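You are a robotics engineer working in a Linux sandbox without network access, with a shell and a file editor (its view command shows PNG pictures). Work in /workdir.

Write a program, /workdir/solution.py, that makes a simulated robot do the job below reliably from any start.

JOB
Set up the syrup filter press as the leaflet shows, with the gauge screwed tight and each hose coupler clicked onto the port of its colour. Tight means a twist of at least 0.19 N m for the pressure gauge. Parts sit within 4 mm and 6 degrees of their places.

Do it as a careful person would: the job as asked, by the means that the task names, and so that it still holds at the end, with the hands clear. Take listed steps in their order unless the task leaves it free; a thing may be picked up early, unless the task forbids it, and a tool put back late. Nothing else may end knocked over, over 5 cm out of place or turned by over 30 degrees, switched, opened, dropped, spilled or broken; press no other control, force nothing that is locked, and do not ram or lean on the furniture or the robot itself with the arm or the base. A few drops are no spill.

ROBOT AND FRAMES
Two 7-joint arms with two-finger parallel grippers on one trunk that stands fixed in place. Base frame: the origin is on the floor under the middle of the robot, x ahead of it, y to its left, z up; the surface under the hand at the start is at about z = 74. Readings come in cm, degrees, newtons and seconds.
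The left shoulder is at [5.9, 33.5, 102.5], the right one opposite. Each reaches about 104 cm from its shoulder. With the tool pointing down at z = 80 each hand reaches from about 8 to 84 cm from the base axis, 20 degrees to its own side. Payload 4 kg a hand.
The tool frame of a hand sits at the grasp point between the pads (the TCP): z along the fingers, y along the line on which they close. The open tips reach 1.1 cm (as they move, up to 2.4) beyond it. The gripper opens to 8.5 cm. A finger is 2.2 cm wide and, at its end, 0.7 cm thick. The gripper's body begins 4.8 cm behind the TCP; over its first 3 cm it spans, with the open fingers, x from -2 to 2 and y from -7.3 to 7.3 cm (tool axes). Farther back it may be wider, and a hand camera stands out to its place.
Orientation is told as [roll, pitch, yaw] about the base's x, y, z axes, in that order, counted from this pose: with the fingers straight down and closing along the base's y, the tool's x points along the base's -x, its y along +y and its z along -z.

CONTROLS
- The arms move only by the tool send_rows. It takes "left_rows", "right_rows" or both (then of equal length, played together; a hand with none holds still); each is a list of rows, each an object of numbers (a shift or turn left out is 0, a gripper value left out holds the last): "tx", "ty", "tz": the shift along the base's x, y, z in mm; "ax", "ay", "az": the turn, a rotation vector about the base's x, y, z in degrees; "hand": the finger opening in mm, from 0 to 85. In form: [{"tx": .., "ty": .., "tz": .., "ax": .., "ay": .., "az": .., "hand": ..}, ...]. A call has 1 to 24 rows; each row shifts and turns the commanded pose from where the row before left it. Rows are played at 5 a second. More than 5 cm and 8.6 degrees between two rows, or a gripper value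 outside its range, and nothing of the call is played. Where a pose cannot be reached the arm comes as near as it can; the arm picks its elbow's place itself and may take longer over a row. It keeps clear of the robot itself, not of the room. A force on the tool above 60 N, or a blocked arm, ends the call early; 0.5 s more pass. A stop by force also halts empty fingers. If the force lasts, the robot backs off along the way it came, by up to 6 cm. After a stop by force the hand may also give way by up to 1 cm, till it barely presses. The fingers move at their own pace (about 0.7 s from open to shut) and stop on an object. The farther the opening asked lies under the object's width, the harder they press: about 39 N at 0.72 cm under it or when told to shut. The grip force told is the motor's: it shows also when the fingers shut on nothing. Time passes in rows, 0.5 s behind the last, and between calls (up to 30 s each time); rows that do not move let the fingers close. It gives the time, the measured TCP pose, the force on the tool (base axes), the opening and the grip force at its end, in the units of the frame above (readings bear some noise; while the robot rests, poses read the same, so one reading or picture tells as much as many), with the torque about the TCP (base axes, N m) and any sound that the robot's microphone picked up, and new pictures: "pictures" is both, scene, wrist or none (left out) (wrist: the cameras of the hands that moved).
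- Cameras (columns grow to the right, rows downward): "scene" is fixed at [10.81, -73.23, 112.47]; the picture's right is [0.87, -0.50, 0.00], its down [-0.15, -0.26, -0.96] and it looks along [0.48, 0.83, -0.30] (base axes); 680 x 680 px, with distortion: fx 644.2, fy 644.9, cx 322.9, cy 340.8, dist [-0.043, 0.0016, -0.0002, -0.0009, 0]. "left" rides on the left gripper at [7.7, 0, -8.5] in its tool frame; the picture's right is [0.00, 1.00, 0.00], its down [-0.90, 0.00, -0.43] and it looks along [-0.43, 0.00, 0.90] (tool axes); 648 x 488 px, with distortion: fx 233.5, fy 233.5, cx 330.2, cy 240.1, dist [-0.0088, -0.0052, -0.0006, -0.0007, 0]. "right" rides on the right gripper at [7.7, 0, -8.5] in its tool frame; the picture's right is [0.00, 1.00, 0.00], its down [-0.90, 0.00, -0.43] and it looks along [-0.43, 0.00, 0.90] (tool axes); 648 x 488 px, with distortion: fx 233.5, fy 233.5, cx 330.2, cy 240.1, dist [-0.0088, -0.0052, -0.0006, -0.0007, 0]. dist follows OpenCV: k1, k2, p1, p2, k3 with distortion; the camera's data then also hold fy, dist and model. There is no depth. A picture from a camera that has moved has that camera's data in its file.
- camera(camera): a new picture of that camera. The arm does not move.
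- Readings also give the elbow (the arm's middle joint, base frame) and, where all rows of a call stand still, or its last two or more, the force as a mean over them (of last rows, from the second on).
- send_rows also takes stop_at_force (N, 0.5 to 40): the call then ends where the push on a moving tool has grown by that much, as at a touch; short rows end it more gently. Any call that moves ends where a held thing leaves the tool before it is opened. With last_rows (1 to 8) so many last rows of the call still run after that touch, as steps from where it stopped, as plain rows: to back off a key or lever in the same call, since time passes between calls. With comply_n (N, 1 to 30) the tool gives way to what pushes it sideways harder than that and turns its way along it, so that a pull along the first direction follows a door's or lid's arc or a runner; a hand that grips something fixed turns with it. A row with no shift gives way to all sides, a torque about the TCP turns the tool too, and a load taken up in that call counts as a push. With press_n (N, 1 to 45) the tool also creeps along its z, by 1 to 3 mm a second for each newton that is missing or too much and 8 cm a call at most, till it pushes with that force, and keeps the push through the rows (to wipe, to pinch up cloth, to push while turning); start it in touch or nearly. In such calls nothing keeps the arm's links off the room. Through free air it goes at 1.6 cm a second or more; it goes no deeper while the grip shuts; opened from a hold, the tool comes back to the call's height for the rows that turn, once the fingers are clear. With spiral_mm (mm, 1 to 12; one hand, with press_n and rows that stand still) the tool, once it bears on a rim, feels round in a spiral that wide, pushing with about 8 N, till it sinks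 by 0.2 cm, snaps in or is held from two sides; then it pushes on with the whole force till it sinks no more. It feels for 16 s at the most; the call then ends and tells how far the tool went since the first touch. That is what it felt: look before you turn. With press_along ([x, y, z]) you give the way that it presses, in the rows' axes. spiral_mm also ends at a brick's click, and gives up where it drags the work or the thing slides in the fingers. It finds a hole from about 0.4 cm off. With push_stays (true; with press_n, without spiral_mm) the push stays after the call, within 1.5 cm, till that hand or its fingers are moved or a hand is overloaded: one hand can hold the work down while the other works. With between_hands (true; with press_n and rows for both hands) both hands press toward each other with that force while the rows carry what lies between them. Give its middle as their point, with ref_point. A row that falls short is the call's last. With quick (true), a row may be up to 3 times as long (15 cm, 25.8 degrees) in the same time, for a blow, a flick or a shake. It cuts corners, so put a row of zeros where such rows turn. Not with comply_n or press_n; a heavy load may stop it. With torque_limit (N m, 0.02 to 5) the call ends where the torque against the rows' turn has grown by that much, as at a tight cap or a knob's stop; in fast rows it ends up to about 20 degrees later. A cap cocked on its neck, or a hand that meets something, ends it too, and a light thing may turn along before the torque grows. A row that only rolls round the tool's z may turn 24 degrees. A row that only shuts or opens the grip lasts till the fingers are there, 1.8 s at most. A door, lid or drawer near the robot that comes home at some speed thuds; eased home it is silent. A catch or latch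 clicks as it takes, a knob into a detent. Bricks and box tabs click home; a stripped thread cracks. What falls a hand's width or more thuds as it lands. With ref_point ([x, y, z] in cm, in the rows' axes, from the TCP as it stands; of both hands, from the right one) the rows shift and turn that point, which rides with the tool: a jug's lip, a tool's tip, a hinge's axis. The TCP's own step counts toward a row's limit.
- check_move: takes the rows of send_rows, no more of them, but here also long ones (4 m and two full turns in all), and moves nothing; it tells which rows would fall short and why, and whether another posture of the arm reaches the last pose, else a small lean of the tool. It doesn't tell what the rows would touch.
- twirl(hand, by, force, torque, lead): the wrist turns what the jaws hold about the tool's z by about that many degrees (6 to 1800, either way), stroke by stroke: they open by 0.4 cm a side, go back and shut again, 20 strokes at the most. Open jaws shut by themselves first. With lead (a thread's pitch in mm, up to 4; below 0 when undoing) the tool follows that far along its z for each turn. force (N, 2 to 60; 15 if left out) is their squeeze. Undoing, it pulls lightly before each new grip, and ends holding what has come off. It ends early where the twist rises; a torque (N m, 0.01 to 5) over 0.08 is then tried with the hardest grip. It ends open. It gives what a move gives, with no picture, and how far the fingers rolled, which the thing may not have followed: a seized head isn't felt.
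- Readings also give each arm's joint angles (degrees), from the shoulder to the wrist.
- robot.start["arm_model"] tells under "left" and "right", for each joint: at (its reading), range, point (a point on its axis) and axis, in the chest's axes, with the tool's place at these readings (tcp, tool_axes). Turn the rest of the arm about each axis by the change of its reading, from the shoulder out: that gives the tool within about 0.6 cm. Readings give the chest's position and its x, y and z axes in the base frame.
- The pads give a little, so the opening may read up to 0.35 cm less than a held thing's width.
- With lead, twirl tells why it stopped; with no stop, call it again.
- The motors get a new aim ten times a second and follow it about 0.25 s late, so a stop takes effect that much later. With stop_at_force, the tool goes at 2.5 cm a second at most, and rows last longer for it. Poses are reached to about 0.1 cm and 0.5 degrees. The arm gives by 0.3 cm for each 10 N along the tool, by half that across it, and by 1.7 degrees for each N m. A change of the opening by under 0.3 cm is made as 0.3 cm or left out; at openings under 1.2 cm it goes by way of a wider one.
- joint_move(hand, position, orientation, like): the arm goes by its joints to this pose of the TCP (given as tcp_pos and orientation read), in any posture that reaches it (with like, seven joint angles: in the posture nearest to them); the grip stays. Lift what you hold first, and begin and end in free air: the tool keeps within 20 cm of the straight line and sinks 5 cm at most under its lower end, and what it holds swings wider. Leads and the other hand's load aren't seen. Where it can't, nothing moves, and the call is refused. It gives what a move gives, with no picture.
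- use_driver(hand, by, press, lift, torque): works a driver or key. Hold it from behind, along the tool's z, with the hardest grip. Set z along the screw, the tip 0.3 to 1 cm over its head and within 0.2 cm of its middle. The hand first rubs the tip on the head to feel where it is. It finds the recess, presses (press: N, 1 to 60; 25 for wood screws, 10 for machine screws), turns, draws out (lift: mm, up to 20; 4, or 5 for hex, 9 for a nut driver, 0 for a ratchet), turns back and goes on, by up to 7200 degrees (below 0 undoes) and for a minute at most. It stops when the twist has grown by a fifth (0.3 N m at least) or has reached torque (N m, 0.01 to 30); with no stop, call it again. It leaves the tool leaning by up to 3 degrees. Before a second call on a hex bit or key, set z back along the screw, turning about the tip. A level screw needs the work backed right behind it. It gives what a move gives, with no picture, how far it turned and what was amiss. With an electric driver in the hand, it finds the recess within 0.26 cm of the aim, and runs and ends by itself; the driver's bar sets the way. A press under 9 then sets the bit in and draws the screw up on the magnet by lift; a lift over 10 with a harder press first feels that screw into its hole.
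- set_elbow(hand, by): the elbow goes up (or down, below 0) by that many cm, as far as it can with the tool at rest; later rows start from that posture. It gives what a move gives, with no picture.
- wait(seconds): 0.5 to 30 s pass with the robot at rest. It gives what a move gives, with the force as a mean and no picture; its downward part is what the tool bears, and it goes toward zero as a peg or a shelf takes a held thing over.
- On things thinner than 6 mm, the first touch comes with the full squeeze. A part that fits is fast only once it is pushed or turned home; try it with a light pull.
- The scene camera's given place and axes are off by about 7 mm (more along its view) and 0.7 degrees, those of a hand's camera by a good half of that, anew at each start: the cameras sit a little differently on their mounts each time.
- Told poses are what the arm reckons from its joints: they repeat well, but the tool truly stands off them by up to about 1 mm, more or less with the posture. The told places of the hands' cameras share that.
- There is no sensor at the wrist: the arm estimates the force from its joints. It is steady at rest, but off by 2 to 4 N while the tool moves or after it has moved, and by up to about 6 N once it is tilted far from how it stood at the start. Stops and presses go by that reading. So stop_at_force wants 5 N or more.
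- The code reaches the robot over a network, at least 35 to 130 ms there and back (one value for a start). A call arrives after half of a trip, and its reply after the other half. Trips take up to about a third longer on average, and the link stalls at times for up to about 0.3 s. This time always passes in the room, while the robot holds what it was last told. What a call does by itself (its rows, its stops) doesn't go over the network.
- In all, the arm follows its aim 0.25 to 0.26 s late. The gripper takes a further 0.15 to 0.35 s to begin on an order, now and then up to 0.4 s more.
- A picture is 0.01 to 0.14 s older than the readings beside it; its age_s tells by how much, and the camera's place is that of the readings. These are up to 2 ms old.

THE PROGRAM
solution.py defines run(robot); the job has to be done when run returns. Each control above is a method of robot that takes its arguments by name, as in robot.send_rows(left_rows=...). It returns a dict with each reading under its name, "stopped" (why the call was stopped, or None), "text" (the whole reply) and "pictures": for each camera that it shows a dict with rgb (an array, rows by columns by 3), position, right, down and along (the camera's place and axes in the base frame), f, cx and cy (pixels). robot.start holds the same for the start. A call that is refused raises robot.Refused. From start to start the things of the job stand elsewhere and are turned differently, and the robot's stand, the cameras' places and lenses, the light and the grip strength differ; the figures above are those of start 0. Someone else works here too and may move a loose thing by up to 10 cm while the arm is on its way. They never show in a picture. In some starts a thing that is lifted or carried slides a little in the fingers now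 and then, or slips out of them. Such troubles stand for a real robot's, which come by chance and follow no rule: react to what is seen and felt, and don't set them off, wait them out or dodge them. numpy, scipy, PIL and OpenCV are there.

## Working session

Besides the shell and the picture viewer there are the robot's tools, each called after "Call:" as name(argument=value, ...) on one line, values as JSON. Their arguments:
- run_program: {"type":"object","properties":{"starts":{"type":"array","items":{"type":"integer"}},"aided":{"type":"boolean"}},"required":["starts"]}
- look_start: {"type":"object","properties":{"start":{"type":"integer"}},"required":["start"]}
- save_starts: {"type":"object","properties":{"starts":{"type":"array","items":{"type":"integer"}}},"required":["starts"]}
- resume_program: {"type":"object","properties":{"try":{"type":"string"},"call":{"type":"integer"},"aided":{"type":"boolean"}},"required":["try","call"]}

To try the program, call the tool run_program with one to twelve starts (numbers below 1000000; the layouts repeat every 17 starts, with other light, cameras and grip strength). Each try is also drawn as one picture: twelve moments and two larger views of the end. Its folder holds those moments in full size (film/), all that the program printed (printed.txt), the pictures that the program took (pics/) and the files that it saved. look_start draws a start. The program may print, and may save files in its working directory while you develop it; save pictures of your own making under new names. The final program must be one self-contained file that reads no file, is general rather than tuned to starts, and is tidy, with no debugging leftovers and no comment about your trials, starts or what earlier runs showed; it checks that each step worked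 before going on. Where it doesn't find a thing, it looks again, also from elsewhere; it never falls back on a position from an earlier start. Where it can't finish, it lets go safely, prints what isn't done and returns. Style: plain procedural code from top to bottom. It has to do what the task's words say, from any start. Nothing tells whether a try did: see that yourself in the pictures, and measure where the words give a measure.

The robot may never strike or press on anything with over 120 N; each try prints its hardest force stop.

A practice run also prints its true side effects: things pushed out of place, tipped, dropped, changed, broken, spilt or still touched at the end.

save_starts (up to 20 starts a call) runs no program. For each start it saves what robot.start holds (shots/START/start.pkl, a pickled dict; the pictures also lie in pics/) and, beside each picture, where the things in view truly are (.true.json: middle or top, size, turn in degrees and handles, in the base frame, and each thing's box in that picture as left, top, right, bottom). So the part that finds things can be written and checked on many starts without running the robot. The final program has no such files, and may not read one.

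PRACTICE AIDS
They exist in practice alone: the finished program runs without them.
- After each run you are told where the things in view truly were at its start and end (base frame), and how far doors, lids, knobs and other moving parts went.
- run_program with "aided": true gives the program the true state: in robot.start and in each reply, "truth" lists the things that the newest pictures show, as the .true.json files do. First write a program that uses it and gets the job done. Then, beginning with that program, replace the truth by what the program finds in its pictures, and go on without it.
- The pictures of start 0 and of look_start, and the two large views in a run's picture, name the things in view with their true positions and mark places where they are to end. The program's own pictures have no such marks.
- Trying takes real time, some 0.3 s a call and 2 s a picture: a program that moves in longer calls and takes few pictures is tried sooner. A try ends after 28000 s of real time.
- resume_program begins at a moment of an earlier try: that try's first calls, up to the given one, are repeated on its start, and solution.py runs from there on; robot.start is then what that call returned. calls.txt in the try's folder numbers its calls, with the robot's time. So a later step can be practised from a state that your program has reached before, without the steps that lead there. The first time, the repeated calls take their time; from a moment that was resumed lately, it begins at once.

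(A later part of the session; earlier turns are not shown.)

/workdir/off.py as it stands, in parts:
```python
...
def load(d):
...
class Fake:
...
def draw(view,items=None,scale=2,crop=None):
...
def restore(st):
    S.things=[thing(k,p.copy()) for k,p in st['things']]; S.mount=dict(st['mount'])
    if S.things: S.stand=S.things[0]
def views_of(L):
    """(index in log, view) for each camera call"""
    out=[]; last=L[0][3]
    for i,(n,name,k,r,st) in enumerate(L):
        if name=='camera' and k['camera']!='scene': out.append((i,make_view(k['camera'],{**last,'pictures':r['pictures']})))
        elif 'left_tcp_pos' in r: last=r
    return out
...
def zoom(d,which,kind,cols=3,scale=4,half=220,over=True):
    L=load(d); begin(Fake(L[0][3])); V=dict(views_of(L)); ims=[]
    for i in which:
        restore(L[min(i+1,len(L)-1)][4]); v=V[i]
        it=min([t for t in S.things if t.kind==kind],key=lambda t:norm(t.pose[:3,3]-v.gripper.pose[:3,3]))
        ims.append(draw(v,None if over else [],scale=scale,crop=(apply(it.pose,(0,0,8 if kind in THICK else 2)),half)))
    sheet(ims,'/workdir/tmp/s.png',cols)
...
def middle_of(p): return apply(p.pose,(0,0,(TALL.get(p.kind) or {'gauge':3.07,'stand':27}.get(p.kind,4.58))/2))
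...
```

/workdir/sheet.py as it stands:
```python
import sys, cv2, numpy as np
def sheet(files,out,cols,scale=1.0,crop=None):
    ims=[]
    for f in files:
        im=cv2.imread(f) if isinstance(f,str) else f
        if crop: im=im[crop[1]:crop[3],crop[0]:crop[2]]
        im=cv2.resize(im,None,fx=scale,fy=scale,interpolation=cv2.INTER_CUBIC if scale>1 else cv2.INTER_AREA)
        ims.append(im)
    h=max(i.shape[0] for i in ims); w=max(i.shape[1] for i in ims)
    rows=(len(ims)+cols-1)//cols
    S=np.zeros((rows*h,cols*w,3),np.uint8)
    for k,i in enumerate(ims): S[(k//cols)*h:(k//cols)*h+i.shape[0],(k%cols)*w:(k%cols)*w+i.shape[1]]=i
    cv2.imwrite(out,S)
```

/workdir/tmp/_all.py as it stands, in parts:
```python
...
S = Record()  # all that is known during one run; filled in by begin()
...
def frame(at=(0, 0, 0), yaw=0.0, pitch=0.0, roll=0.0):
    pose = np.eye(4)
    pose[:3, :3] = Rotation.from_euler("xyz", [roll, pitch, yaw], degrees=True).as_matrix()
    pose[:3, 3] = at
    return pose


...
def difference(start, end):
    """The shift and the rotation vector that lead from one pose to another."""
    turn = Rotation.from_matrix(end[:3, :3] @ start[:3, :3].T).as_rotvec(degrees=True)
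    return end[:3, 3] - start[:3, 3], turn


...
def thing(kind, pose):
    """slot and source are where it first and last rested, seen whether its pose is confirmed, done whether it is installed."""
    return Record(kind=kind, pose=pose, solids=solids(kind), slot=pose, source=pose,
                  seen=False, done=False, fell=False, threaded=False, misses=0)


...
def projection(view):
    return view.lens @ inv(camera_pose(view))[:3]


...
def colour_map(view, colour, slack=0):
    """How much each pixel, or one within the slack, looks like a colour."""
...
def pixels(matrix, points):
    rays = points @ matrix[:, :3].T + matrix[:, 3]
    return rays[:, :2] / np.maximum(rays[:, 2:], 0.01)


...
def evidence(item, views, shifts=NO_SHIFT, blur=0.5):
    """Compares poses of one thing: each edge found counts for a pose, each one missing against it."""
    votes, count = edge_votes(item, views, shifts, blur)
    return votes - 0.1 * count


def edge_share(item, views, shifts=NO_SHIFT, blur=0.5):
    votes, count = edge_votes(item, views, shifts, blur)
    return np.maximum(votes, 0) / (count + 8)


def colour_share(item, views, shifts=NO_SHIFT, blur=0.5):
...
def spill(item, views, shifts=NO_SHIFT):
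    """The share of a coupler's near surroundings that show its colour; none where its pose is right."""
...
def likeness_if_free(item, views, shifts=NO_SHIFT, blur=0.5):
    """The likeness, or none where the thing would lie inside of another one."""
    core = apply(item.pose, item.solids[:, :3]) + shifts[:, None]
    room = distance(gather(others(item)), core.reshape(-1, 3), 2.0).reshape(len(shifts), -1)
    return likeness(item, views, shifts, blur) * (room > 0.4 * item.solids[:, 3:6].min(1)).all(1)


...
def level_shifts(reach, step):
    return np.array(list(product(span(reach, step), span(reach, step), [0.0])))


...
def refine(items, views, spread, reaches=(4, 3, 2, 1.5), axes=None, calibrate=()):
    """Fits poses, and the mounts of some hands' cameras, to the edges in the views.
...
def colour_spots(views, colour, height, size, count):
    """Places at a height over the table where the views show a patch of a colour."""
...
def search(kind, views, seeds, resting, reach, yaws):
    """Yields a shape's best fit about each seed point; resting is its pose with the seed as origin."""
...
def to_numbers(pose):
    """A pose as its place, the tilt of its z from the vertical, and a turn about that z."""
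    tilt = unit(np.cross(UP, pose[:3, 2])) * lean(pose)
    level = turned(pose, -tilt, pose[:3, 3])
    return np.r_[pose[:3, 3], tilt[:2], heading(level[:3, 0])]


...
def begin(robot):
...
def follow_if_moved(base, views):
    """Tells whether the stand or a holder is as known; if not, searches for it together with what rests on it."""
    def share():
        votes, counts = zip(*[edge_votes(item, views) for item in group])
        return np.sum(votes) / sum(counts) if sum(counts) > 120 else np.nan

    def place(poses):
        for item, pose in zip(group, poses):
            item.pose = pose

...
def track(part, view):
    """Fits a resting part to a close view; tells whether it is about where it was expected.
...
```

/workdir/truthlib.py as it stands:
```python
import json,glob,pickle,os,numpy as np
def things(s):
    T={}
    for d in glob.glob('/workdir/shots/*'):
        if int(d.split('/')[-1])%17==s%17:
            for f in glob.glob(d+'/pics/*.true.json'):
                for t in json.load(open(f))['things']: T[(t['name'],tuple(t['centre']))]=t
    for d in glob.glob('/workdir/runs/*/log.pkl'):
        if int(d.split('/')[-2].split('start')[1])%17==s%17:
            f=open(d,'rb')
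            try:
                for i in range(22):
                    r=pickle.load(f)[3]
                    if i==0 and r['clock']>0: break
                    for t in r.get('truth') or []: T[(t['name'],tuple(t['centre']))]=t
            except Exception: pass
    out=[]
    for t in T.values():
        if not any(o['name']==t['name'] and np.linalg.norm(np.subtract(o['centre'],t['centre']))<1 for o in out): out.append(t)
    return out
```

```bash
cd /workdir && cat src/b_vision.py
```

```text
# ---------------------------------------------------------------- seeing

def make_view(hand, reply):
    picture = reply["pictures"][hand]
    lens = np.array([[picture["f"], 0, picture["cx"]],
                     [0, picture.get("fy", picture["f"]), picture["cy"]], [0, 0, 1]], float)
    rgb = np.asarray(picture["rgb"], np.float32)
    grid = cv2.initUndistortRectifyMap(lens, np.array(picture.get("dist", np.zeros(5)), float),
                                       None, lens, rgb.shape[1::-1], cv2.CV_32FC1)
    rgb = cv2.remap(rgb, *grid, cv2.INTER_CUBIC, borderMode=cv2.BORDER_REPLICATE)
    pose = frame(picture["position"])
    axes = np.column_stack([picture[axis] for axis in ("right", "down", "along")])
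    pose[:3, :3] = Rotation.from_matrix(axes).as_matrix()
    opening = reply[hand + "_grip_width"]
    gripper = np.vstack([finger_solids(opening), link_solids(opening), palm_solids()[:2]])
    gripper[:, 3:6] += 0.15
    return Record(hand=hand, told=pose, lens=lens, maps={},
                  rgb=np.clip(cv2.GaussianBlur(rgb, (0, 0), 0.6), 0, 255),
                  gripper=Record(pose=tool_pose(hand, reply), solids=gripper))


def camera_pose(view):
    return view.told @ S.mount[view.hand]


def projection(view):
    return view.lens @ inv(camera_pose(view))[:3]


def ramp(value, low, high):
    return np.clip((value - low) / (high - low), 0, 1)


def colour_map(view, colour, slack=0):
    """How much each pixel, or one within the slack, looks like a colour."""
    if (colour, slack) not in view.maps:
        hue, vivid, light = cv2.split(cv2.cvtColor(view.rgb / 255, cv2.COLOR_RGB2HSV))
        tint = vivid * light / (light + 0.35)
        if colour == "white":
            match = ramp(vivid, 0.36, 0.22) * ramp(light, 0.35, 0.55)
        elif colour == "dark":
            match = ramp(tint, 0.26, 0.18) * ramp(light, 0.85, 0.6) * (1 - colour_map(view, "blue"))
        elif colour == "steel":
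            match = ramp(tint, 0.25, 0.13)
        else:
            middle, width, least = {"red": (0, 15, 0.3), "green": (125, 50, 0.14), "blue": (215, 25, 0.2),
                                    "yellow": (50, 12, 0.5), "brass": (48, 13, 0.45)}[colour]
            match = (ramp(abs(wrap(hue - middle)), width + 3, width - 3)
                     * ramp(vivid, least * 0.7, least * 1.2) * ramp(light, 0.06, 0.14))
        view.maps[colour, slack] = cv2.dilate(match, np.ones((2 * slack + 1,) * 2, np.uint8))
    return view.maps[colour, slack]


def edge_map(view, blur):
    """The edge direction at each pixel, as a complex number of twice its angle."""
    if blur not in view.maps:
        across, down = (cv2.Sobel(view.rgb, -1, *order, scale=1 / 8) for order in ((1, 0), (0, 1)))
        xx, yy, xy = (cv2.GaussianBlur(term.sum(2), (0, 0), 0.6)
                      for term in (across * across, down * down, across * down))
        power = xx + yy
        power = np.maximum(power, 0.5 * cv2.dilate(power, np.ones((3, 3), np.uint8))) + 60
        real, imaginary = (cv2.GaussianBlur(term / power, (0, 0), blur) for term in (xx - yy, 2 * xy))
        view.maps[blur] = real + 1j * imaginary
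    return view.maps[blur]


@lru_cache(None)
def box_edges(kind, step):
    """Points and directions along the edges of a shape's boxes."""
    whole, axes, edges = gather([thing(kind, np.eye(4))]), np.eye(3), [np.zeros((0, 6))]
    for middle, half, (is_round, drawn) in (np.split(row, [3, 6]) for row in solids(kind)):
        for axis, one, two in product(range(3), (-1, 1), (-1, 1)) if drawn and not is_round else ():
            first, second = one * axes[axis - 1], two * axes[axis - 2]
            along = np.linspace(-1, 1, int(2 * half[axis] / step) + 3)[1:-1, None]
            line = middle + half * (first + second + along * axes[axis])
            filled = [distance(whole, line + 0.03 * nudge) < 0
                      for nudge in (first - second, second - first, first + second)]
            line = line[~(filled[0] | filled[1]) | filled[2]]
            edges.append(np.c_[line, np.tile(axes[axis], (len(line), 1))])
    return np.vstack(edges)


def drum_edges(solid, eye, step):
    """Points and directions along the rims of a drum, and along its flanks as an eye sees them."""
    middle, half, edges = solid[:3], solid[3:6], []
    angles = np.linspace(0, 2 * np.pi, max(12, int(8 * half[0] / step)), endpoint=False)
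    out, eye = np.c_[np.cos(angles), np.sin(angles), 0 * angles], eye - middle
    for end in (-1, 1):
        shown = (solid[7] == SHARP) | ((out @ eye > half[0]) != (end * eye[2] > half[2]))
        edges.append(np.c_[middle + half * (out + end * UP), -out[:, 1], out[:, 0], 0 * angles][shown])
    along = np.linspace(-1, 1, int(3 * half[2] / step) + 3)[1:-1, None]
    for side in (-1, 1) if norm(eye[:2]) > half[0] and half[2] > 0.25 else ():
        angle = np.radians(heading(eye)) + side * np.arccos(half[0] / norm(eye[:2]))
        flank = middle + half * ([np.cos(angle), np.sin(angle), 0] + along * UP)
        edges.append(np.c_[flank, np.tile(UP, (len(flank), 1))])
    return np.vstack(edges)


def outline(item, eye, step):
    """Edge points and directions of a thing, in the base frame."""
    eye = apply(inv(item.pose), eye)
    edges = np.vstack([box_edges(item.kind, step), *[drum_edges(row, eye, step) for row in item.solids if row[6] * row[7]]])
    return apply(item.pose, edges[:, :3]), edges[:, 3:] @ item.pose[:3, :3].T


def pixels(matrix, points):
    rays = points @ matrix[:, :3].T + matrix[:, 3]
    return rays[:, :2] / np.maximum(rays[:, 2:], 0.01)


def in_sight(view, points, world):
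    at = pixels(projection(view), points)
    seen = ((at > 6) & (at < np.array(view.rgb.shape[1::-1]) - 7)).all(1)
    seen[seen] = ~hidden(world, camera_pose(view)[:3, 3], points[seen])
    return seen


def seen_edges(view, item, world, step):
    """The visible edge points of a thing, their pixels and their normals in the picture."""
    points, directions = outline(item, camera_pose(view)[:3, 3], step)
    seen = in_sight(view, points, world)
    points, matrix = points[seen], projection(view)
    at = pixels(matrix, points)
    along = unit(pixels(matrix, points + 0.01 * directions[seen]) - at)
    return points, at, along[:, ::-1] * [-1, 1]


def sample_step(item):
    return 0.25 if item.kind in (*FITTINGS, "pad rim") else 0.4 if item.kind in THICK else 0.7


def look_up(image, matrix, points, shifts):
    """Values of an image under points, for each shift of them."""
    rays = (points @ matrix[:, :3].T + matrix[:, 3]).T.astype(np.float32)
    rays = rays[:, None, :] + (matrix[:, :3] @ shifts.T).astype(np.float32)[:, :, None]
    column, row = (rays[:2] / np.maximum(rays[2], 0.1) + 0.5).astype(np.int32)
    return image[row.clip(0, image.shape[0] - 1), column.clip(0, image.shape[1] - 1)]


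def agreement(found, normals):
    return (found @ (normals[:, 0] - 1j * normals[:, 1]) ** 2).real


NO_SHIFT = np.zeros((1, 3))


def edge_votes(item, views, shifts=NO_SHIFT, blur=0.5):
    """How many points of a thing's outline lie on like edges, for each shift, and how many are in sight."""
    votes, count = np.zeros(len(shifts)), 0
    for view in views:
        world = gather(others(item) + [item, view.gripper])
        points, _, normals = seen_edges(view, item, world, sample_step(item) * (2 if blur > 1 else 1))
        votes += agreement(look_up(edge_map(view, blur), projection(view), points, shifts), normals)
        count += len(points)
    return votes, count


def evidence(item, views, shifts=NO_SHIFT, blur=0.5):
    """Compares poses of one thing: each edge found counts for a pose, each one missing against it."""
    votes, count = edge_votes(item, views, shifts, blur)
    return votes - 0.1 * count


def edge_share(item, views, shifts=NO_SHIFT, blur=0.5):
    votes, count = edge_votes(item, views, shifts, blur)
    return np.maximum(votes, 0) / (count + 8)


def colour_share(item, views, shifts=NO_SHIFT, blur=0.5):
    share = np.ones(len(shifts))
    worlds = [gather(others(item) + [item, view.gripper]) for view in views]
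    for colour, spots in marks(item.kind).items():
        spots, total, count = apply(item.pose, spots), 0.25, 0.5
        for view, world in zip(views, worlds):
            seen = spots[in_sight(view, spots, world)]
            total += look_up(colour_map(view, colour, int(blur)), projection(view), seen, shifts).sum(1)
            count += len(seen)
        share *= ramp(total / count, 0, 0.7) ** (1 / len(marks(item.kind)))
    return share


def spill(item, views, shifts=NO_SHIFT):
    """The share of a coupler's near surroundings that show its colour; none where its pose is right."""
    if item.kind not in COUPLERS:
        return np.zeros(len(shifts))
    halo = apply(item.pose, skin([drum(0, 0, 1.45, (-0.3, 2.7)), drum(0, 0, 0.8, (2.7, 3.1))], 0.6))
    total, count = 0, 1
    for view in views:
        eye = camera_pose(view)[:3, 3]
        body = gather([Record(pose=item.pose, solids=item.solids[:2] + [0, 0, 0, 0.15, 0.15, 0.15, 0, 0])])
        beside = halo[~hidden(body, eye, 2 * halo - eye)]
        total += look_up(colour_map(view, COLOUR[item.kind]), projection(view), beside, shifts).sum(1)
        count += len(beside)
    return total / count


def likeness(item, views, shifts=NO_SHIFT, blur=0.5):
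    """How strongly the edges and colours in the views speak for a thing's pose, for each shift."""
    return (np.maximum(evidence(item, views, shifts, blur), 0) * colour_share(item, views, shifts, blur)
            * (1 - spill(item, views, shifts)) ** 4)


def likeness_if_free(item, views, shifts=NO_SHIFT, blur=0.5):
    """The likeness, or none where the thing would lie inside of another one."""
    core = apply(item.pose, item.solids[:, :3]) + shifts[:, None]
    room = distance(gather(others(item)), core.reshape(-1, 3), 2.0).reshape(len(shifts), -1)
    return likeness(item, views, shifts, blur) * (room > 0.4 * item.solids[:, 3:6].min(1)).all(1)


def best_pose(item, views, poses, shifts, blur, measure=likeness):
    """Puts a thing at the best of some poses and shifts."""
    best = (-np.inf, item.pose)
    for item.pose in poses:
        score = measure(item, views, shifts, blur)
        if score.max() > best[0]:
            best = (score.max(), shifted(item.pose, shifts[score.argmax()]))
    item.pose = best[1]


def level_shifts(reach, step):
    return np.array(list(product(span(reach, step), span(reach, step), [0.0])))


def find_edges(view, at, normals, reach):
    """How far along each normal the picture has an edge, and how clear it is."""
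    if reach > 4:
        jumps = level_shifts(reach, 1)[:, :2]
        edges = edge_map(view, 1.0)
        column, row = (at + jumps[:, None]).round().astype(int).transpose(2, 0, 1)
        found = edges[row.clip(0, edges.shape[0] - 1), column.clip(0, edges.shape[1] - 1)]
        jump = jumps[agreement(found, normals).argmax()]
        offset, weight = find_edges(view, at + jump, normals, 3)
        return offset + normals @ jump, weight
    steps = span(reach + 1, 0.5)
    profile = 0
    for aside in (-1, 0, 1):
        line = (at + aside * normals[:, ::-1] * [-1, 1])[:, None] + steps[:, None] * normals[:, None]
        profile = profile + cv2.remap(view.rgb, line.astype(np.float32), None, cv2.INTER_CUBIC,
                                      borderMode=cv2.BORDER_REPLICATE) / 3
    slope = norm(profile[:, 2:] - profile[:, :-2], axis=2)
    before, middle, after = slope[:, :-2], slope[:, 1:-1], slope[:, 2:]
    merit = (middle > before) * (middle >= after) * np.sqrt(middle) * np.exp(-(steps[2:-2] / reach) ** 2)
    best = np.arange(len(at)), merit.argmax(1)
    a, b, c = before[best], middle[best], after[best]
    offset = steps[2:-2][best[1]] + np.clip(0.25 * (a - c) / (a - 2 * b + c - 1e-6), -0.5, 0.5)
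    return offset, ramp(b, 5, 30) * (merit[best] > 0)


def pad_rims(view):
    """The light rims of the open hand's pads; they show how its camera sits."""
    return [thing("pad rim", view.gripper.pose @ frame((0, 4.69 * side, 0))) for side in (-1, 1)]


def refine(items, views, spread, reaches=(4, 3, 2, 1.5), axes=None, calibrate=()):
    """Fits poses, and the mounts of some hands' cameras, to the edges in the views.

    spread tells how far the three shifts and three turns may be off, in the given
    frame or else along the base's axes about the thing's origin.
    """
    firmness = 1 / np.r_[np.tile(np.maximum(spread, 1e-4), len(items)), [0.5] * 6 * len(calibrate)] ** 2
    moved = np.zeros(len(firmness))
    for reach in reaches:
        blocks, errors, weights = [], [], []
        bases = [frame(item.pose[:3, 3]) if axes is None else axes for item in items]
        for view in views:
            world = gather(others(*items) + items + [view.gripper])
            targets = [(item, world, [(n, bases[n], 1)]) for n, item in enumerate(items)]
            camera = []
            if view.hand in calibrate:
                targets += [(rim, gather([rim]), []) for rim in pad_rims(view) if reach < 10]
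                camera = [(len(items) + calibrate.index(view.hand), camera_pose(view), -1)]
            for item, blockers, columns in targets:
                points, at, normals = seen_edges(view, item, blockers, sample_step(item))
                if len(points) == 0:
                    continue
                matrix = projection(view)
                depth = points @ matrix[2, :3] + matrix[2, 3]
                slope = (normals @ matrix[:2, :3] - np.outer((normals * at).sum(1), matrix[2, :3])) / depth[:, None]
                block = np.zeros((len(points), len(firmness)))
                for column, base, sign in columns + camera:
                    twist = np.radians(np.cross(points - base[:3, 3], slope))
                    block[:, 6 * column:6 * column + 6] = sign * np.c_[slope @ base[:3, :3], twist @ base[:3, :3]]
                error, weight = find_edges(view, at, normals, reach)
                blocks.append(block)
                errors.append(error)
                weights.append(weight / 3)
        if not blocks:
            return
        block, error, weight = np.vstack(blocks), np.concatenate(errors), np.concatenate(weights)
        change = np.zeros(len(firmness))
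        for _ in range(6):
            trust = weight / (1 + ((error - block @ change) / (0.3 * reach)) ** 2)
            change = np.linalg.solve(block.T @ (block * trust[:, None]) + np.diag(firmness),
                                     block.T @ (trust * error) - firmness * moved)
        moved += change
        change = change.reshape(-1, 2, 3)
        for item, base, (shift, turn) in zip(items, bases, change):
            item.pose = shifted(turned(item.pose, base[:3, :3] @ turn, base[:3, 3]), base[:3, :3] @ shift)
        for hand, (shift, turn) in zip(calibrate, change[len(items):]):
            S.mount[hand] = S.mount[hand] @ turned(frame(shift), turn, shift)


def colour_spots(views, colour, height, size, count):
    """Places at a height over the table where the views show a patch of a colour."""
    (x, y), (deep, wide) = (S.stand.pose[:2, 3], (32, 68)) if S.stand else ((58, 0), (42, 110))
    xs, ys = x + span(deep, 0.5), y + span(wide, 0.5)
    grid = np.stack(np.meshgrid(xs, ys, [S.table + height], indexing="ij"), -1).reshape(-1, 3)
    total, looks = np.zeros(len(grid)), np.full(len(grid), 0.5)
    for view in views:
        seen = in_sight(view, grid, gather([view.gripper]))
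        match = look_up(colour_map(view, colour, 1), projection(view), grid, np.zeros((1, 3)))[0] * seen
        taken = np.flatnonzero(match > 0.1)
        seen[taken] = in_sight(view, grid[taken], gather(S.things + [view.gripper]))
        total += match * seen
        looks += seen
    plan = (total / looks).reshape(len(xs), len(ys))
    plan = cv2.GaussianBlur(plan, (0, 0), 0.7 * size) - 0.7 * cv2.GaussianBlur(plan, (0, 0), 2 * size)
    peaks = np.flatnonzero((plan == cv2.dilate(plan, np.ones((7, 7), np.uint8))) & (plan > 0.02))
    return grid[peaks[np.argsort(-plan.ravel()[peaks])[:count]]]


def search(kind, views, seeds, resting, reach, yaws):
    """Yields a shape's best fit about each seed point; resting is its pose with the seed as origin."""
    step, blur, measure = (0.25, 1.0, likeness_if_free) if kind in FITTINGS else (0.5, 2.0, likeness)
    for seed in seeds:
        item = thing(kind, np.eye(4))
        best_pose(item, views, [frame(seed, yaw) @ resting for yaw in yaws], level_shifts(reach, step), blur, measure)
        poses = [turned(item.pose, yaw * UP, seed) for yaw in span(6, 1.5)]
        best_pose(item, views, poses, level_shifts(0.8, 0.2), 1.0, measure)
        refine([item], views, (0.5, 0.5, 0, 0, 0, 5), (3, 2))
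        item.likeness = measure(item, views)[0]
        item.score = edge_share(item, views)[0] * colour_share(item, views)[0]
        yield item


def detect(kind, views):
    """The likeliest place of a thing that rests on the table and is not yet known."""
    around = np.arange(0, 360, 6)
    if kind == "stand":
        reds, greens = (colour_spots(views, colour, PORT_SEAT, 3, 5) for colour in ("red", "green"))
        tries = [([red], frame((-PORT_X, PORT_Y, -PORT_SEAT)), 1.5, heading(green - red) - 90 + span(15, 3))
                 for red, green in product(reds, greens) if abs(norm(green - red) - 2 * PORT_Y) < 2.5]
    elif kind == "frame rack":
        tries = [(colour_spots(views, "blue", 10, 10, 2), frame((-2.5, 0, -10)), 6, around)]
    elif kind == "waffle rack":
        tries = [(colour_spots(views, "yellow", 10, 6, 3), frame((-7.5, 0, -10)), 5, around)]
    elif kind == "leaflet":
        tries = [([S.stand.pose[:3, 3] + [15, 0, 0]], LEAFLET_ON_PLINTH, 12, span(21, 3))]
    elif kind == "gauge":
        tries = [(colour_spots(views, "white", DIAL, 4, 8), frame((0, 0, -DIAL)), 1.5, [0])]
    else:
        seeds = colour_spots(views, COLOUR[kind], 1.15, 2.5, 3)
        tries = [(seeds, frame((-1.3, 0, 0), pitch=90), 1.25, around[::2]),
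                 (seeds, frame((0, 0, -1.15)), 1.25, [0])]
    found = [item for one in tries for item in search(kind, views, *one)]
    return max(found, key=lambda item: item.likeness * item.score, default=None)
```

```bash
cd /workdir && ./seg 025_start68 268 310 200; ./py - <<'E'
from off import *
L=load('runs/025_start68'); idx=[e[0] for e in L if e[1]=='camera' and 270<e[0]<310]; print(idx)
zoom('runs/025_start68',idx[:0],'green coupler') if 0 else None
begin(Fake(L[0][3])); V=dict(views_of(L)); ims=[]
for i in idx[-8:]:
    restore(L[i+1][4]); v=V[i]
    ims.append(draw(v,[],scale=5,crop=(np.array([45.7,-26.4,75.1]),200)))
sheet(ims,'tmp/s.png',4)
E
```

```text
 #268 534.1 r [48.93, 3.65, 94.11] [23.6, -23.6, -106.5] F [1.4, 0.2, -1.2] w 2.27
 #269 536.6 r [48.16, 8.42, 94.06] [41.5, 12.2, -142.3] F [1.3, 1.7, -3.2] w 2.27
 #270 537.7 set_e r {'by': 30} [48.16, 8.44, 94.07] [41.5, 12.2, -142.3] F [1.2, 0.5, -0.8] w 2.27 right hand out of reach, approached as far as the arm can: row 1
 #271 539.9 r [47.4, 13.18, 94.08] [20.8, 53.4, 178.5] F [2.0, 1.0, -1.4] w 2.27
 #272 541.2 set_e r {'by': 30} [47.37, 13.17, 94.03] [20.9, 53.3, 178.5] F [1.4, 2.4, -1.0] w 2.27 right hand out of reach, approached as far as the arm can: row 1
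 #273 542.8 r [47.14, 14.5, 91.02] [-1.1, 60.2, 154.3] F [2.5, 1.8, -1.7] w 2.27
 #274 543.9 set_e r {'by': 30} [47.13, 14.54, 91.07] [-1.1, 60.1, 154.2] F [2.3, 1.4, -1.8] w 2.27 right hand out of reach, approached as far as the arm can: row 1
 #275 camera right
held scores 28.5 29.0
held moved [-0.01 0.02 -0.01] [-0.01 -0.03 0.02]
held red coupler [ 48.67 13.82 90.89 0.29 -0.21 -24.69] edge 0.39 col 0.54
stand stand [ 54.83 3.92 87.5 0. -0. -84.79] edge 0.72 col 1.0
 #276 548.8 r {'saf': 6} [47.2, 14.49, 87.95] [-0.3, 60.4, 154.9] F [1.7, 1.8, -0.6] w 2.27 stopped in row 20: force
 #277 551.0 r {'press_n': 20} [47.22, 14.52, 87.89] [-1.0, 61.0, 153.9] F [-0.8, -1.2, 19.7] w 2.27
 #278 552.0 r [47.21, 14.5, 87.94] [-0.6, 60.3, 154.7] F [1.6, 0.0, 4.5] w 2.27
 #279 554.2 r {'press_n': 28} [47.22, 14.48, 87.72] [-1.4, 61.5, 153.5] F [-6.2, -4.0, 28.0] w 2.27 heard: snap
 #280 555.4 r [47.23, 14.46, 87.74] [-1.1, 60.6, 154.2] F [1.1, 0.1, 7.6] w 2.27
 #281 557.4 r [47.23, 14.46, 87.74] [-1.1, 60.7, 154.2] F [1.7, 1.4, -0.3] w 3.27
 #282 558.8 r [47.18, 14.45, 88.74] [-0.7, 59.8, 154.5] F [1.6, 1.1, -2.9] w 3.27
 #283 559.8 r [47.22, 14.53, 89.22] [0.1, 60.4, 155.2] F [2.0, 2.5, -2.0] w 3.27
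 #284 561.5 r [43.18, 16.42, 91.64] [0.1, 60.4, 155.3] F [2.4, 2.3, -1.9] w 3.27
 #286 564.5 r [44.22, -1.48, 97.21] [-18.0, 28.5, 121.0] F [3.2, 1.7, -0.8] w 3.27
 #287 566.5 r [44.91, -13.35, 100.96] [-11.5, 10.1, 105.3] F [0.4, 0.8, -3.5] w 3.27
 #288 568.3 r [45.54, -23.35, 104.03] [0.0, -0.1, 90.0] F [-0.1, 0.0, -1.0] w 3.27
 #289 570.3 r [45.54, -23.34, 104.02] [0.0, 0.0, 90.1] F [-0.2, -0.1, -1.0] w 8.53
 #290 camera right
found green coupler [ 45.54 -25.64 76.29 -0. -0. 0. ] edge 0.44 col 0.94
 #292 573.9 r [45.49, -23.69, 85.99] [0.0, 0.0, 90.0] F [-1.1, 0.7, -1.6] w 8.53
 #293 camera right
track green coupler [ 45.68 -24.22 75.15 -89.99 1.47 89.06] edge 0.46 col 0.94
PLAN green coupler l2.3/-70:1.2
 #295 578.6 r [38.67, -47.87, 98.01] [0.0, 0.1, 59.8] F [1.6, 0.5, -0.4] w 8.53
 #296 582.0 r [31.95, -72.0, 109.91] [0.1, 0.1, 29.8] F [-0.4, 3.8, -0.3] w 8.53
 #297 584.3 set_e r {'by': 30} [31.95, -71.98, 109.95] [0.0, 0.2, 29.8] F [0.8, 1.0, 0.5] w 8.53 right hand out of reach, approached as far as the arm can: row 1
 #299 586.1 l [32.05, 47.88, 109.77] [0.2, -0.2, 149.6] F [1.1, 0.2, 0.4] w 3.45
 #300 591.1 l [39.64, 8.58, 94.09] [5.4, 9.6, 116.1] F [-0.3, 0.9, -0.7] w 3.45
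 #301 595.1 l [45.72, -22.73, 81.53] [0.1, 19.9, 88.9] F [0.9, 2.1, -1.4] w 3.45
 #302 597.0 set_e l {'by': 30} [45.73, -22.71, 81.57] [0.1, 20.0, 88.9] F [1.1, 1.1, -0.9] w 3.45 left hand out of reach, approached as far as the arm can: row 1
 #303 camera left
track green coupler [ 45.68 -24.25 75.15 -90. -0.81 90.52] edge 0.31 col 0.95
 #305 601.1 l [40.42, 4.79, 92.64] [5.0, 10.8, 113.2] F [1.4, -0.4, -0.4] w 3.45
 #306 604.6 l [35.07, 32.15, 103.72] [3.5, 3.0, 136.3] F [0.0, 0.5, -0.7] w 3.45
 #307 607.2 l [32.07, 47.86, 110.08] [0.0, 0.0, 149.8] F [0.1, 0.0, -0.7] w 3.45
 #309 610.8 r [38.81, -48.81, 106.93] [-0.2, 0.3, 59.9] F [2.1, -0.1, 1.0] w 8.53
 #310 614.0 r [45.64, -25.68, 103.91] [0.2, 0.1, 89.9] F [0.2, 1.7, -0.9] w 8.53
[275, 290, 293, 303]
```

View /workdir/tmp/s.png

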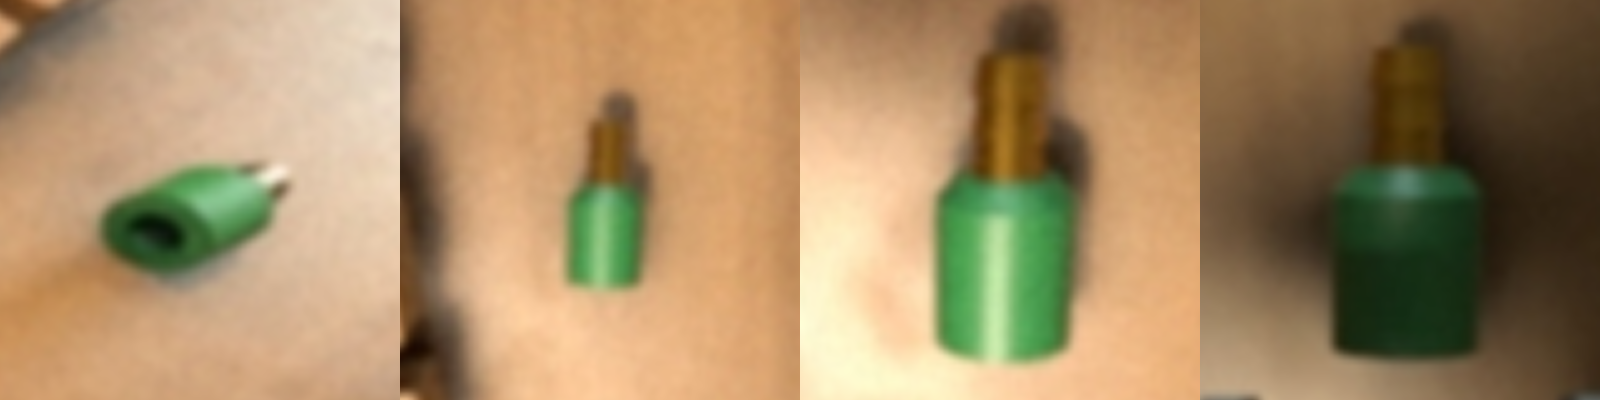

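```bash
cd /workdir && ./py - <<'E'
from off import *
L=load('runs/025_start68'); begin(Fake(L[0][3])); V=dict(views_of(L)); ims=[]
idx=[i for i in V if i>300 and V[i].hand=='left'][:4]
for i in idx:
    restore(L[i+1][4]); v=V[i]
    restore(L[i][4]); p=[t for t in S.things if t.kind=='green coupler'][0]; P0=p.pose
    print(i,'as known',edge_share(p,[v]),colour_share(p,[v]),spill(p,[v]))
    track(p,v); print('   tracked',edge_share(p,[v]),colour_share(p,[v]),spill(p,[v]),difference(P0,p.pose))
    c=(np.array([45.7,-26.4,75.1]),200)
    ims.append(draw(v,[p],scale=5,crop=c))
    w=Record(**vars(v)); w.rgb=np.repeat(colour_map(v,'green')[...,None]*255,3,2); ims.append(draw(w,[p],scale=5,crop=c))
    px=pixels(projection(v),np.array([c[0]]))[0].astype(int); print(v.rgb[px[1]+14,px[0]-26:px[0]+26:3].round().astype(int).tolist())
sheet(ims,'tmp/s.png',4)
E
```

```text
303 as known [0.33] [0.98] [0.32]
track green coupler [ 45.67 -24.25  75.15 -89.99  -1.03  90.66] edge 0.32 col 0.94
   tracked [0.32] [0.94] [0.31] (array([ 0.06, -0.04, -0.  ]), array([0.  , 0.  , 1.59]))
[[111, 87, 63], [101, 80, 56], [93, 75, 53], [83, 66, 46], [65, 56, 37], [28, 37, 14], [21, 39, 15], [21, 41, 19], [21, 45, 21], [21, 45, 21], [21, 47, 20], [22, 46, 22], [21, 44, 20], [23, 42, 20], [35, 38, 19], [41, 29, 15], [50, 37, 21], [58, 44, 25]]
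321 as known [0.34] [0.96] [0.33]
track green coupler [ 45.69 -24.6   75.15 -89.97  -2.46  91.57] edge 0.25 col 1.0
   tracked [0.25] [1.] [0.] (array([ 0.11, -0.37,  0.  ]), array([-0.  ,  0.  ,  2.41]))
[[125, 99, 72], [116, 92, 68], [109, 87, 63], [100, 80, 60], [70, 62, 41], [26, 38, 15], [22, 41, 17], [21, 43, 19], [21, 45, 21], [21, 47, 22], [20, 48, 23], [23, 49, 22], [23, 47, 21], [24, 43, 18], [37, 38, 19], [50, 37, 21], [61, 47, 30], [69, 52, 34]]
339 as known [0.3] [0.94] [0.3]
track green coupler [ 45.69 -24.59  75.15 -89.99   1.47  89.06] edge 0.24 col 0.94
   tracked [0.24] [0.94] [0.] (array([ 0.09, -0.35,  0.  ]), array([-0.  ,  0.  ,  2.81]))
[[118, 94, 69], [109, 87, 64], [105, 83, 60], [97, 77, 55], [78, 66, 45], [23, 35, 11], [20, 38, 15], [19, 41, 18], [18, 42, 18], [18, 42, 18], [18, 44, 19], [21, 45, 21], [22, 46, 22], [21, 44, 20], [34, 37, 18], [42, 31, 15], [48, 35, 19], [56, 42, 26]]
358 as known [0.3] [0.85] [0.3]
track green coupler [ 45.67 -24.59  75.15 -89.95  -2.86  91.82] edge 0.24 col 0.99
   tracked [0.24] [0.99] [0.] (array([ 0.1 , -0.35,  0.  ]), array([-0.  ,  0.  ,  2.29]))
[[116, 93, 68], [108, 86, 61], [103, 84, 58], [96, 76, 55], [58, 52, 32], [23, 35, 12], [22, 37, 15], [21, 40, 19], [17, 41, 17], [17, 41, 17], [20, 45, 21], [21, 45, 21], [20, 44, 20], [23, 40, 18], [44, 38, 22], [51, 38, 23], [55, 42, 26], [59, 46, 29]]
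```

View /workdir/tmp/s.png

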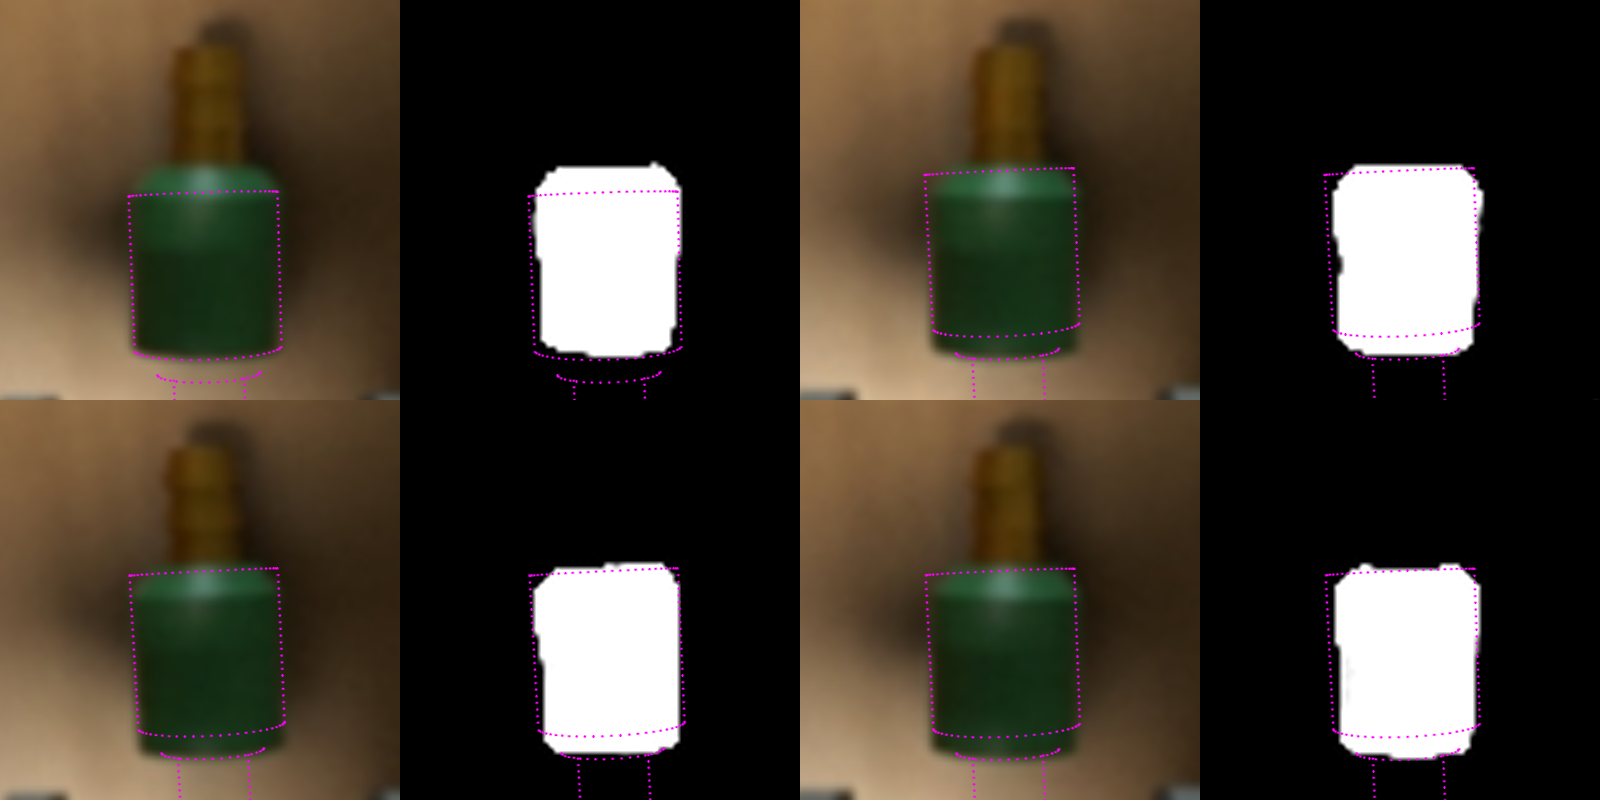

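```bash
cd /workdir && ./py - <<'E'
from off import *
L=load('runs/025_start68'); begin(Fake(L[0][3])); V=dict(views_of(L)); ims=[]
restore(L[280][4]); T=[t for t in S.things if t.kind=='green coupler'][0]
restore(L[290][4]); print([t.kind for t in S.things])
vs=[V[290],V[293]]
def rep(name,p,vs): print(name,middle_of(p),to_numbers(p.pose)[3:],'ev',evidence(p,vs),'edge',edge_share(p,vs),'col',colour_share(p,vs),'spill',spill(p,vs),'like',likeness_if_free(p,vs))
rep('glimpse',T,vs)
refine([T],vs,(0.5,0.5,0,0,0,5),(3,2)); rep('refined',T,vs)
seeds=colour_spots(vs,'green',1.15,2.5,3); print(seeds)
for f in search('green coupler',vs,seeds[:1],frame((-1.3,0,0),pitch=90),1.25,np.arange(0,360,12)): rep('all',f,vs); F=f
for yaws in (np.arange(0,180,12),np.arange(180,360,12)):
    for f in search('green coupler',vs,seeds[:1],frame((-1.3,0,0),pitch=90),1.25,yaws): rep('half',f,vs)
it=thing('green coupler',np.eye(4))
for y in (84,90,96,264,270,276):
    it.pose=frame(seeds[0],y)@frame((-1.3,0,0),pitch=90); sh=level_shifts(1.25,0.25); l=likeness_if_free(it,vs,sh,1.0); k=l.argmax(); print(y,l.max(),sh[k],evidence(it,vs,sh,1.0)[k],spill(it,vs,sh)[k])
c=(np.array([45.7,-26.4,75.1]),200)
for v in vs:
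    for p in (T,F): ims.append(draw(v,[p],scale=5,crop=c))
sheet(ims,'tmp/s.png',4)
E
```

```text
['stand', 'leaflet', 'plinth', 'frame holder', 'end plate', 'frame', 'frame', 'frame', 'frame', 'waffle holder', 'waffle', 'wedge', 'gauge', 'waffle', 'waffle', 'red coupler']
glimpse [ 45.63 -26.43  75.15] [ 90.    -0.79 -90.5 ] ev [86.35] edge [0.43] col [1.] spill [0.] like [85.94]
refined [ 45.62 -26.4   75.15] [ 89.95  -3.1  -91.97] ev [87.77] edge [0.43] col [0.95] spill [0.] like [83.24]
[[ 45.83 -25.08  75.15]
 [ 63.33  34.42  75.15]
 [ 63.83  34.42  75.15]]
all [ 45.7  -24.25  75.15] [-89.9    4.18  87.34] ev [74.66] edge [0.43] col [0.98] spill [0.06] like [56.76]
half [ 45.7  -24.25  75.15] [-89.9    4.18  87.34] ev [74.66] edge [0.43] col [0.98] spill [0.06] like [56.76]
half [ 45.62 -26.4   75.15] [ 89.95  -3.04 -91.94] ev [87.82] edge [0.43] col [0.95] spill [0.] like [83.3]
84 47.43545286501241 [-0.25 -0.25  0.  ] 50.44631362010061 0.015267176
90 51.36671113643691 [-0.25 -0.25  0.  ] 54.627099840193196 0.015267176
96 46.56920482865697 [-0.25 -0.25  0.  ] 48.114937151331915 0.008130081
264 46.29634420615961 [-0.25 -0.25  0.  ] 47.78365945787835 0.007874016
270 62.85338283342384 [-0.25 -0.25  0.  ] 62.85338283342384 0.0
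276 41.96503856604925 [-0.25 -0.25  0.  ] 41.96503856604925 0.0
```

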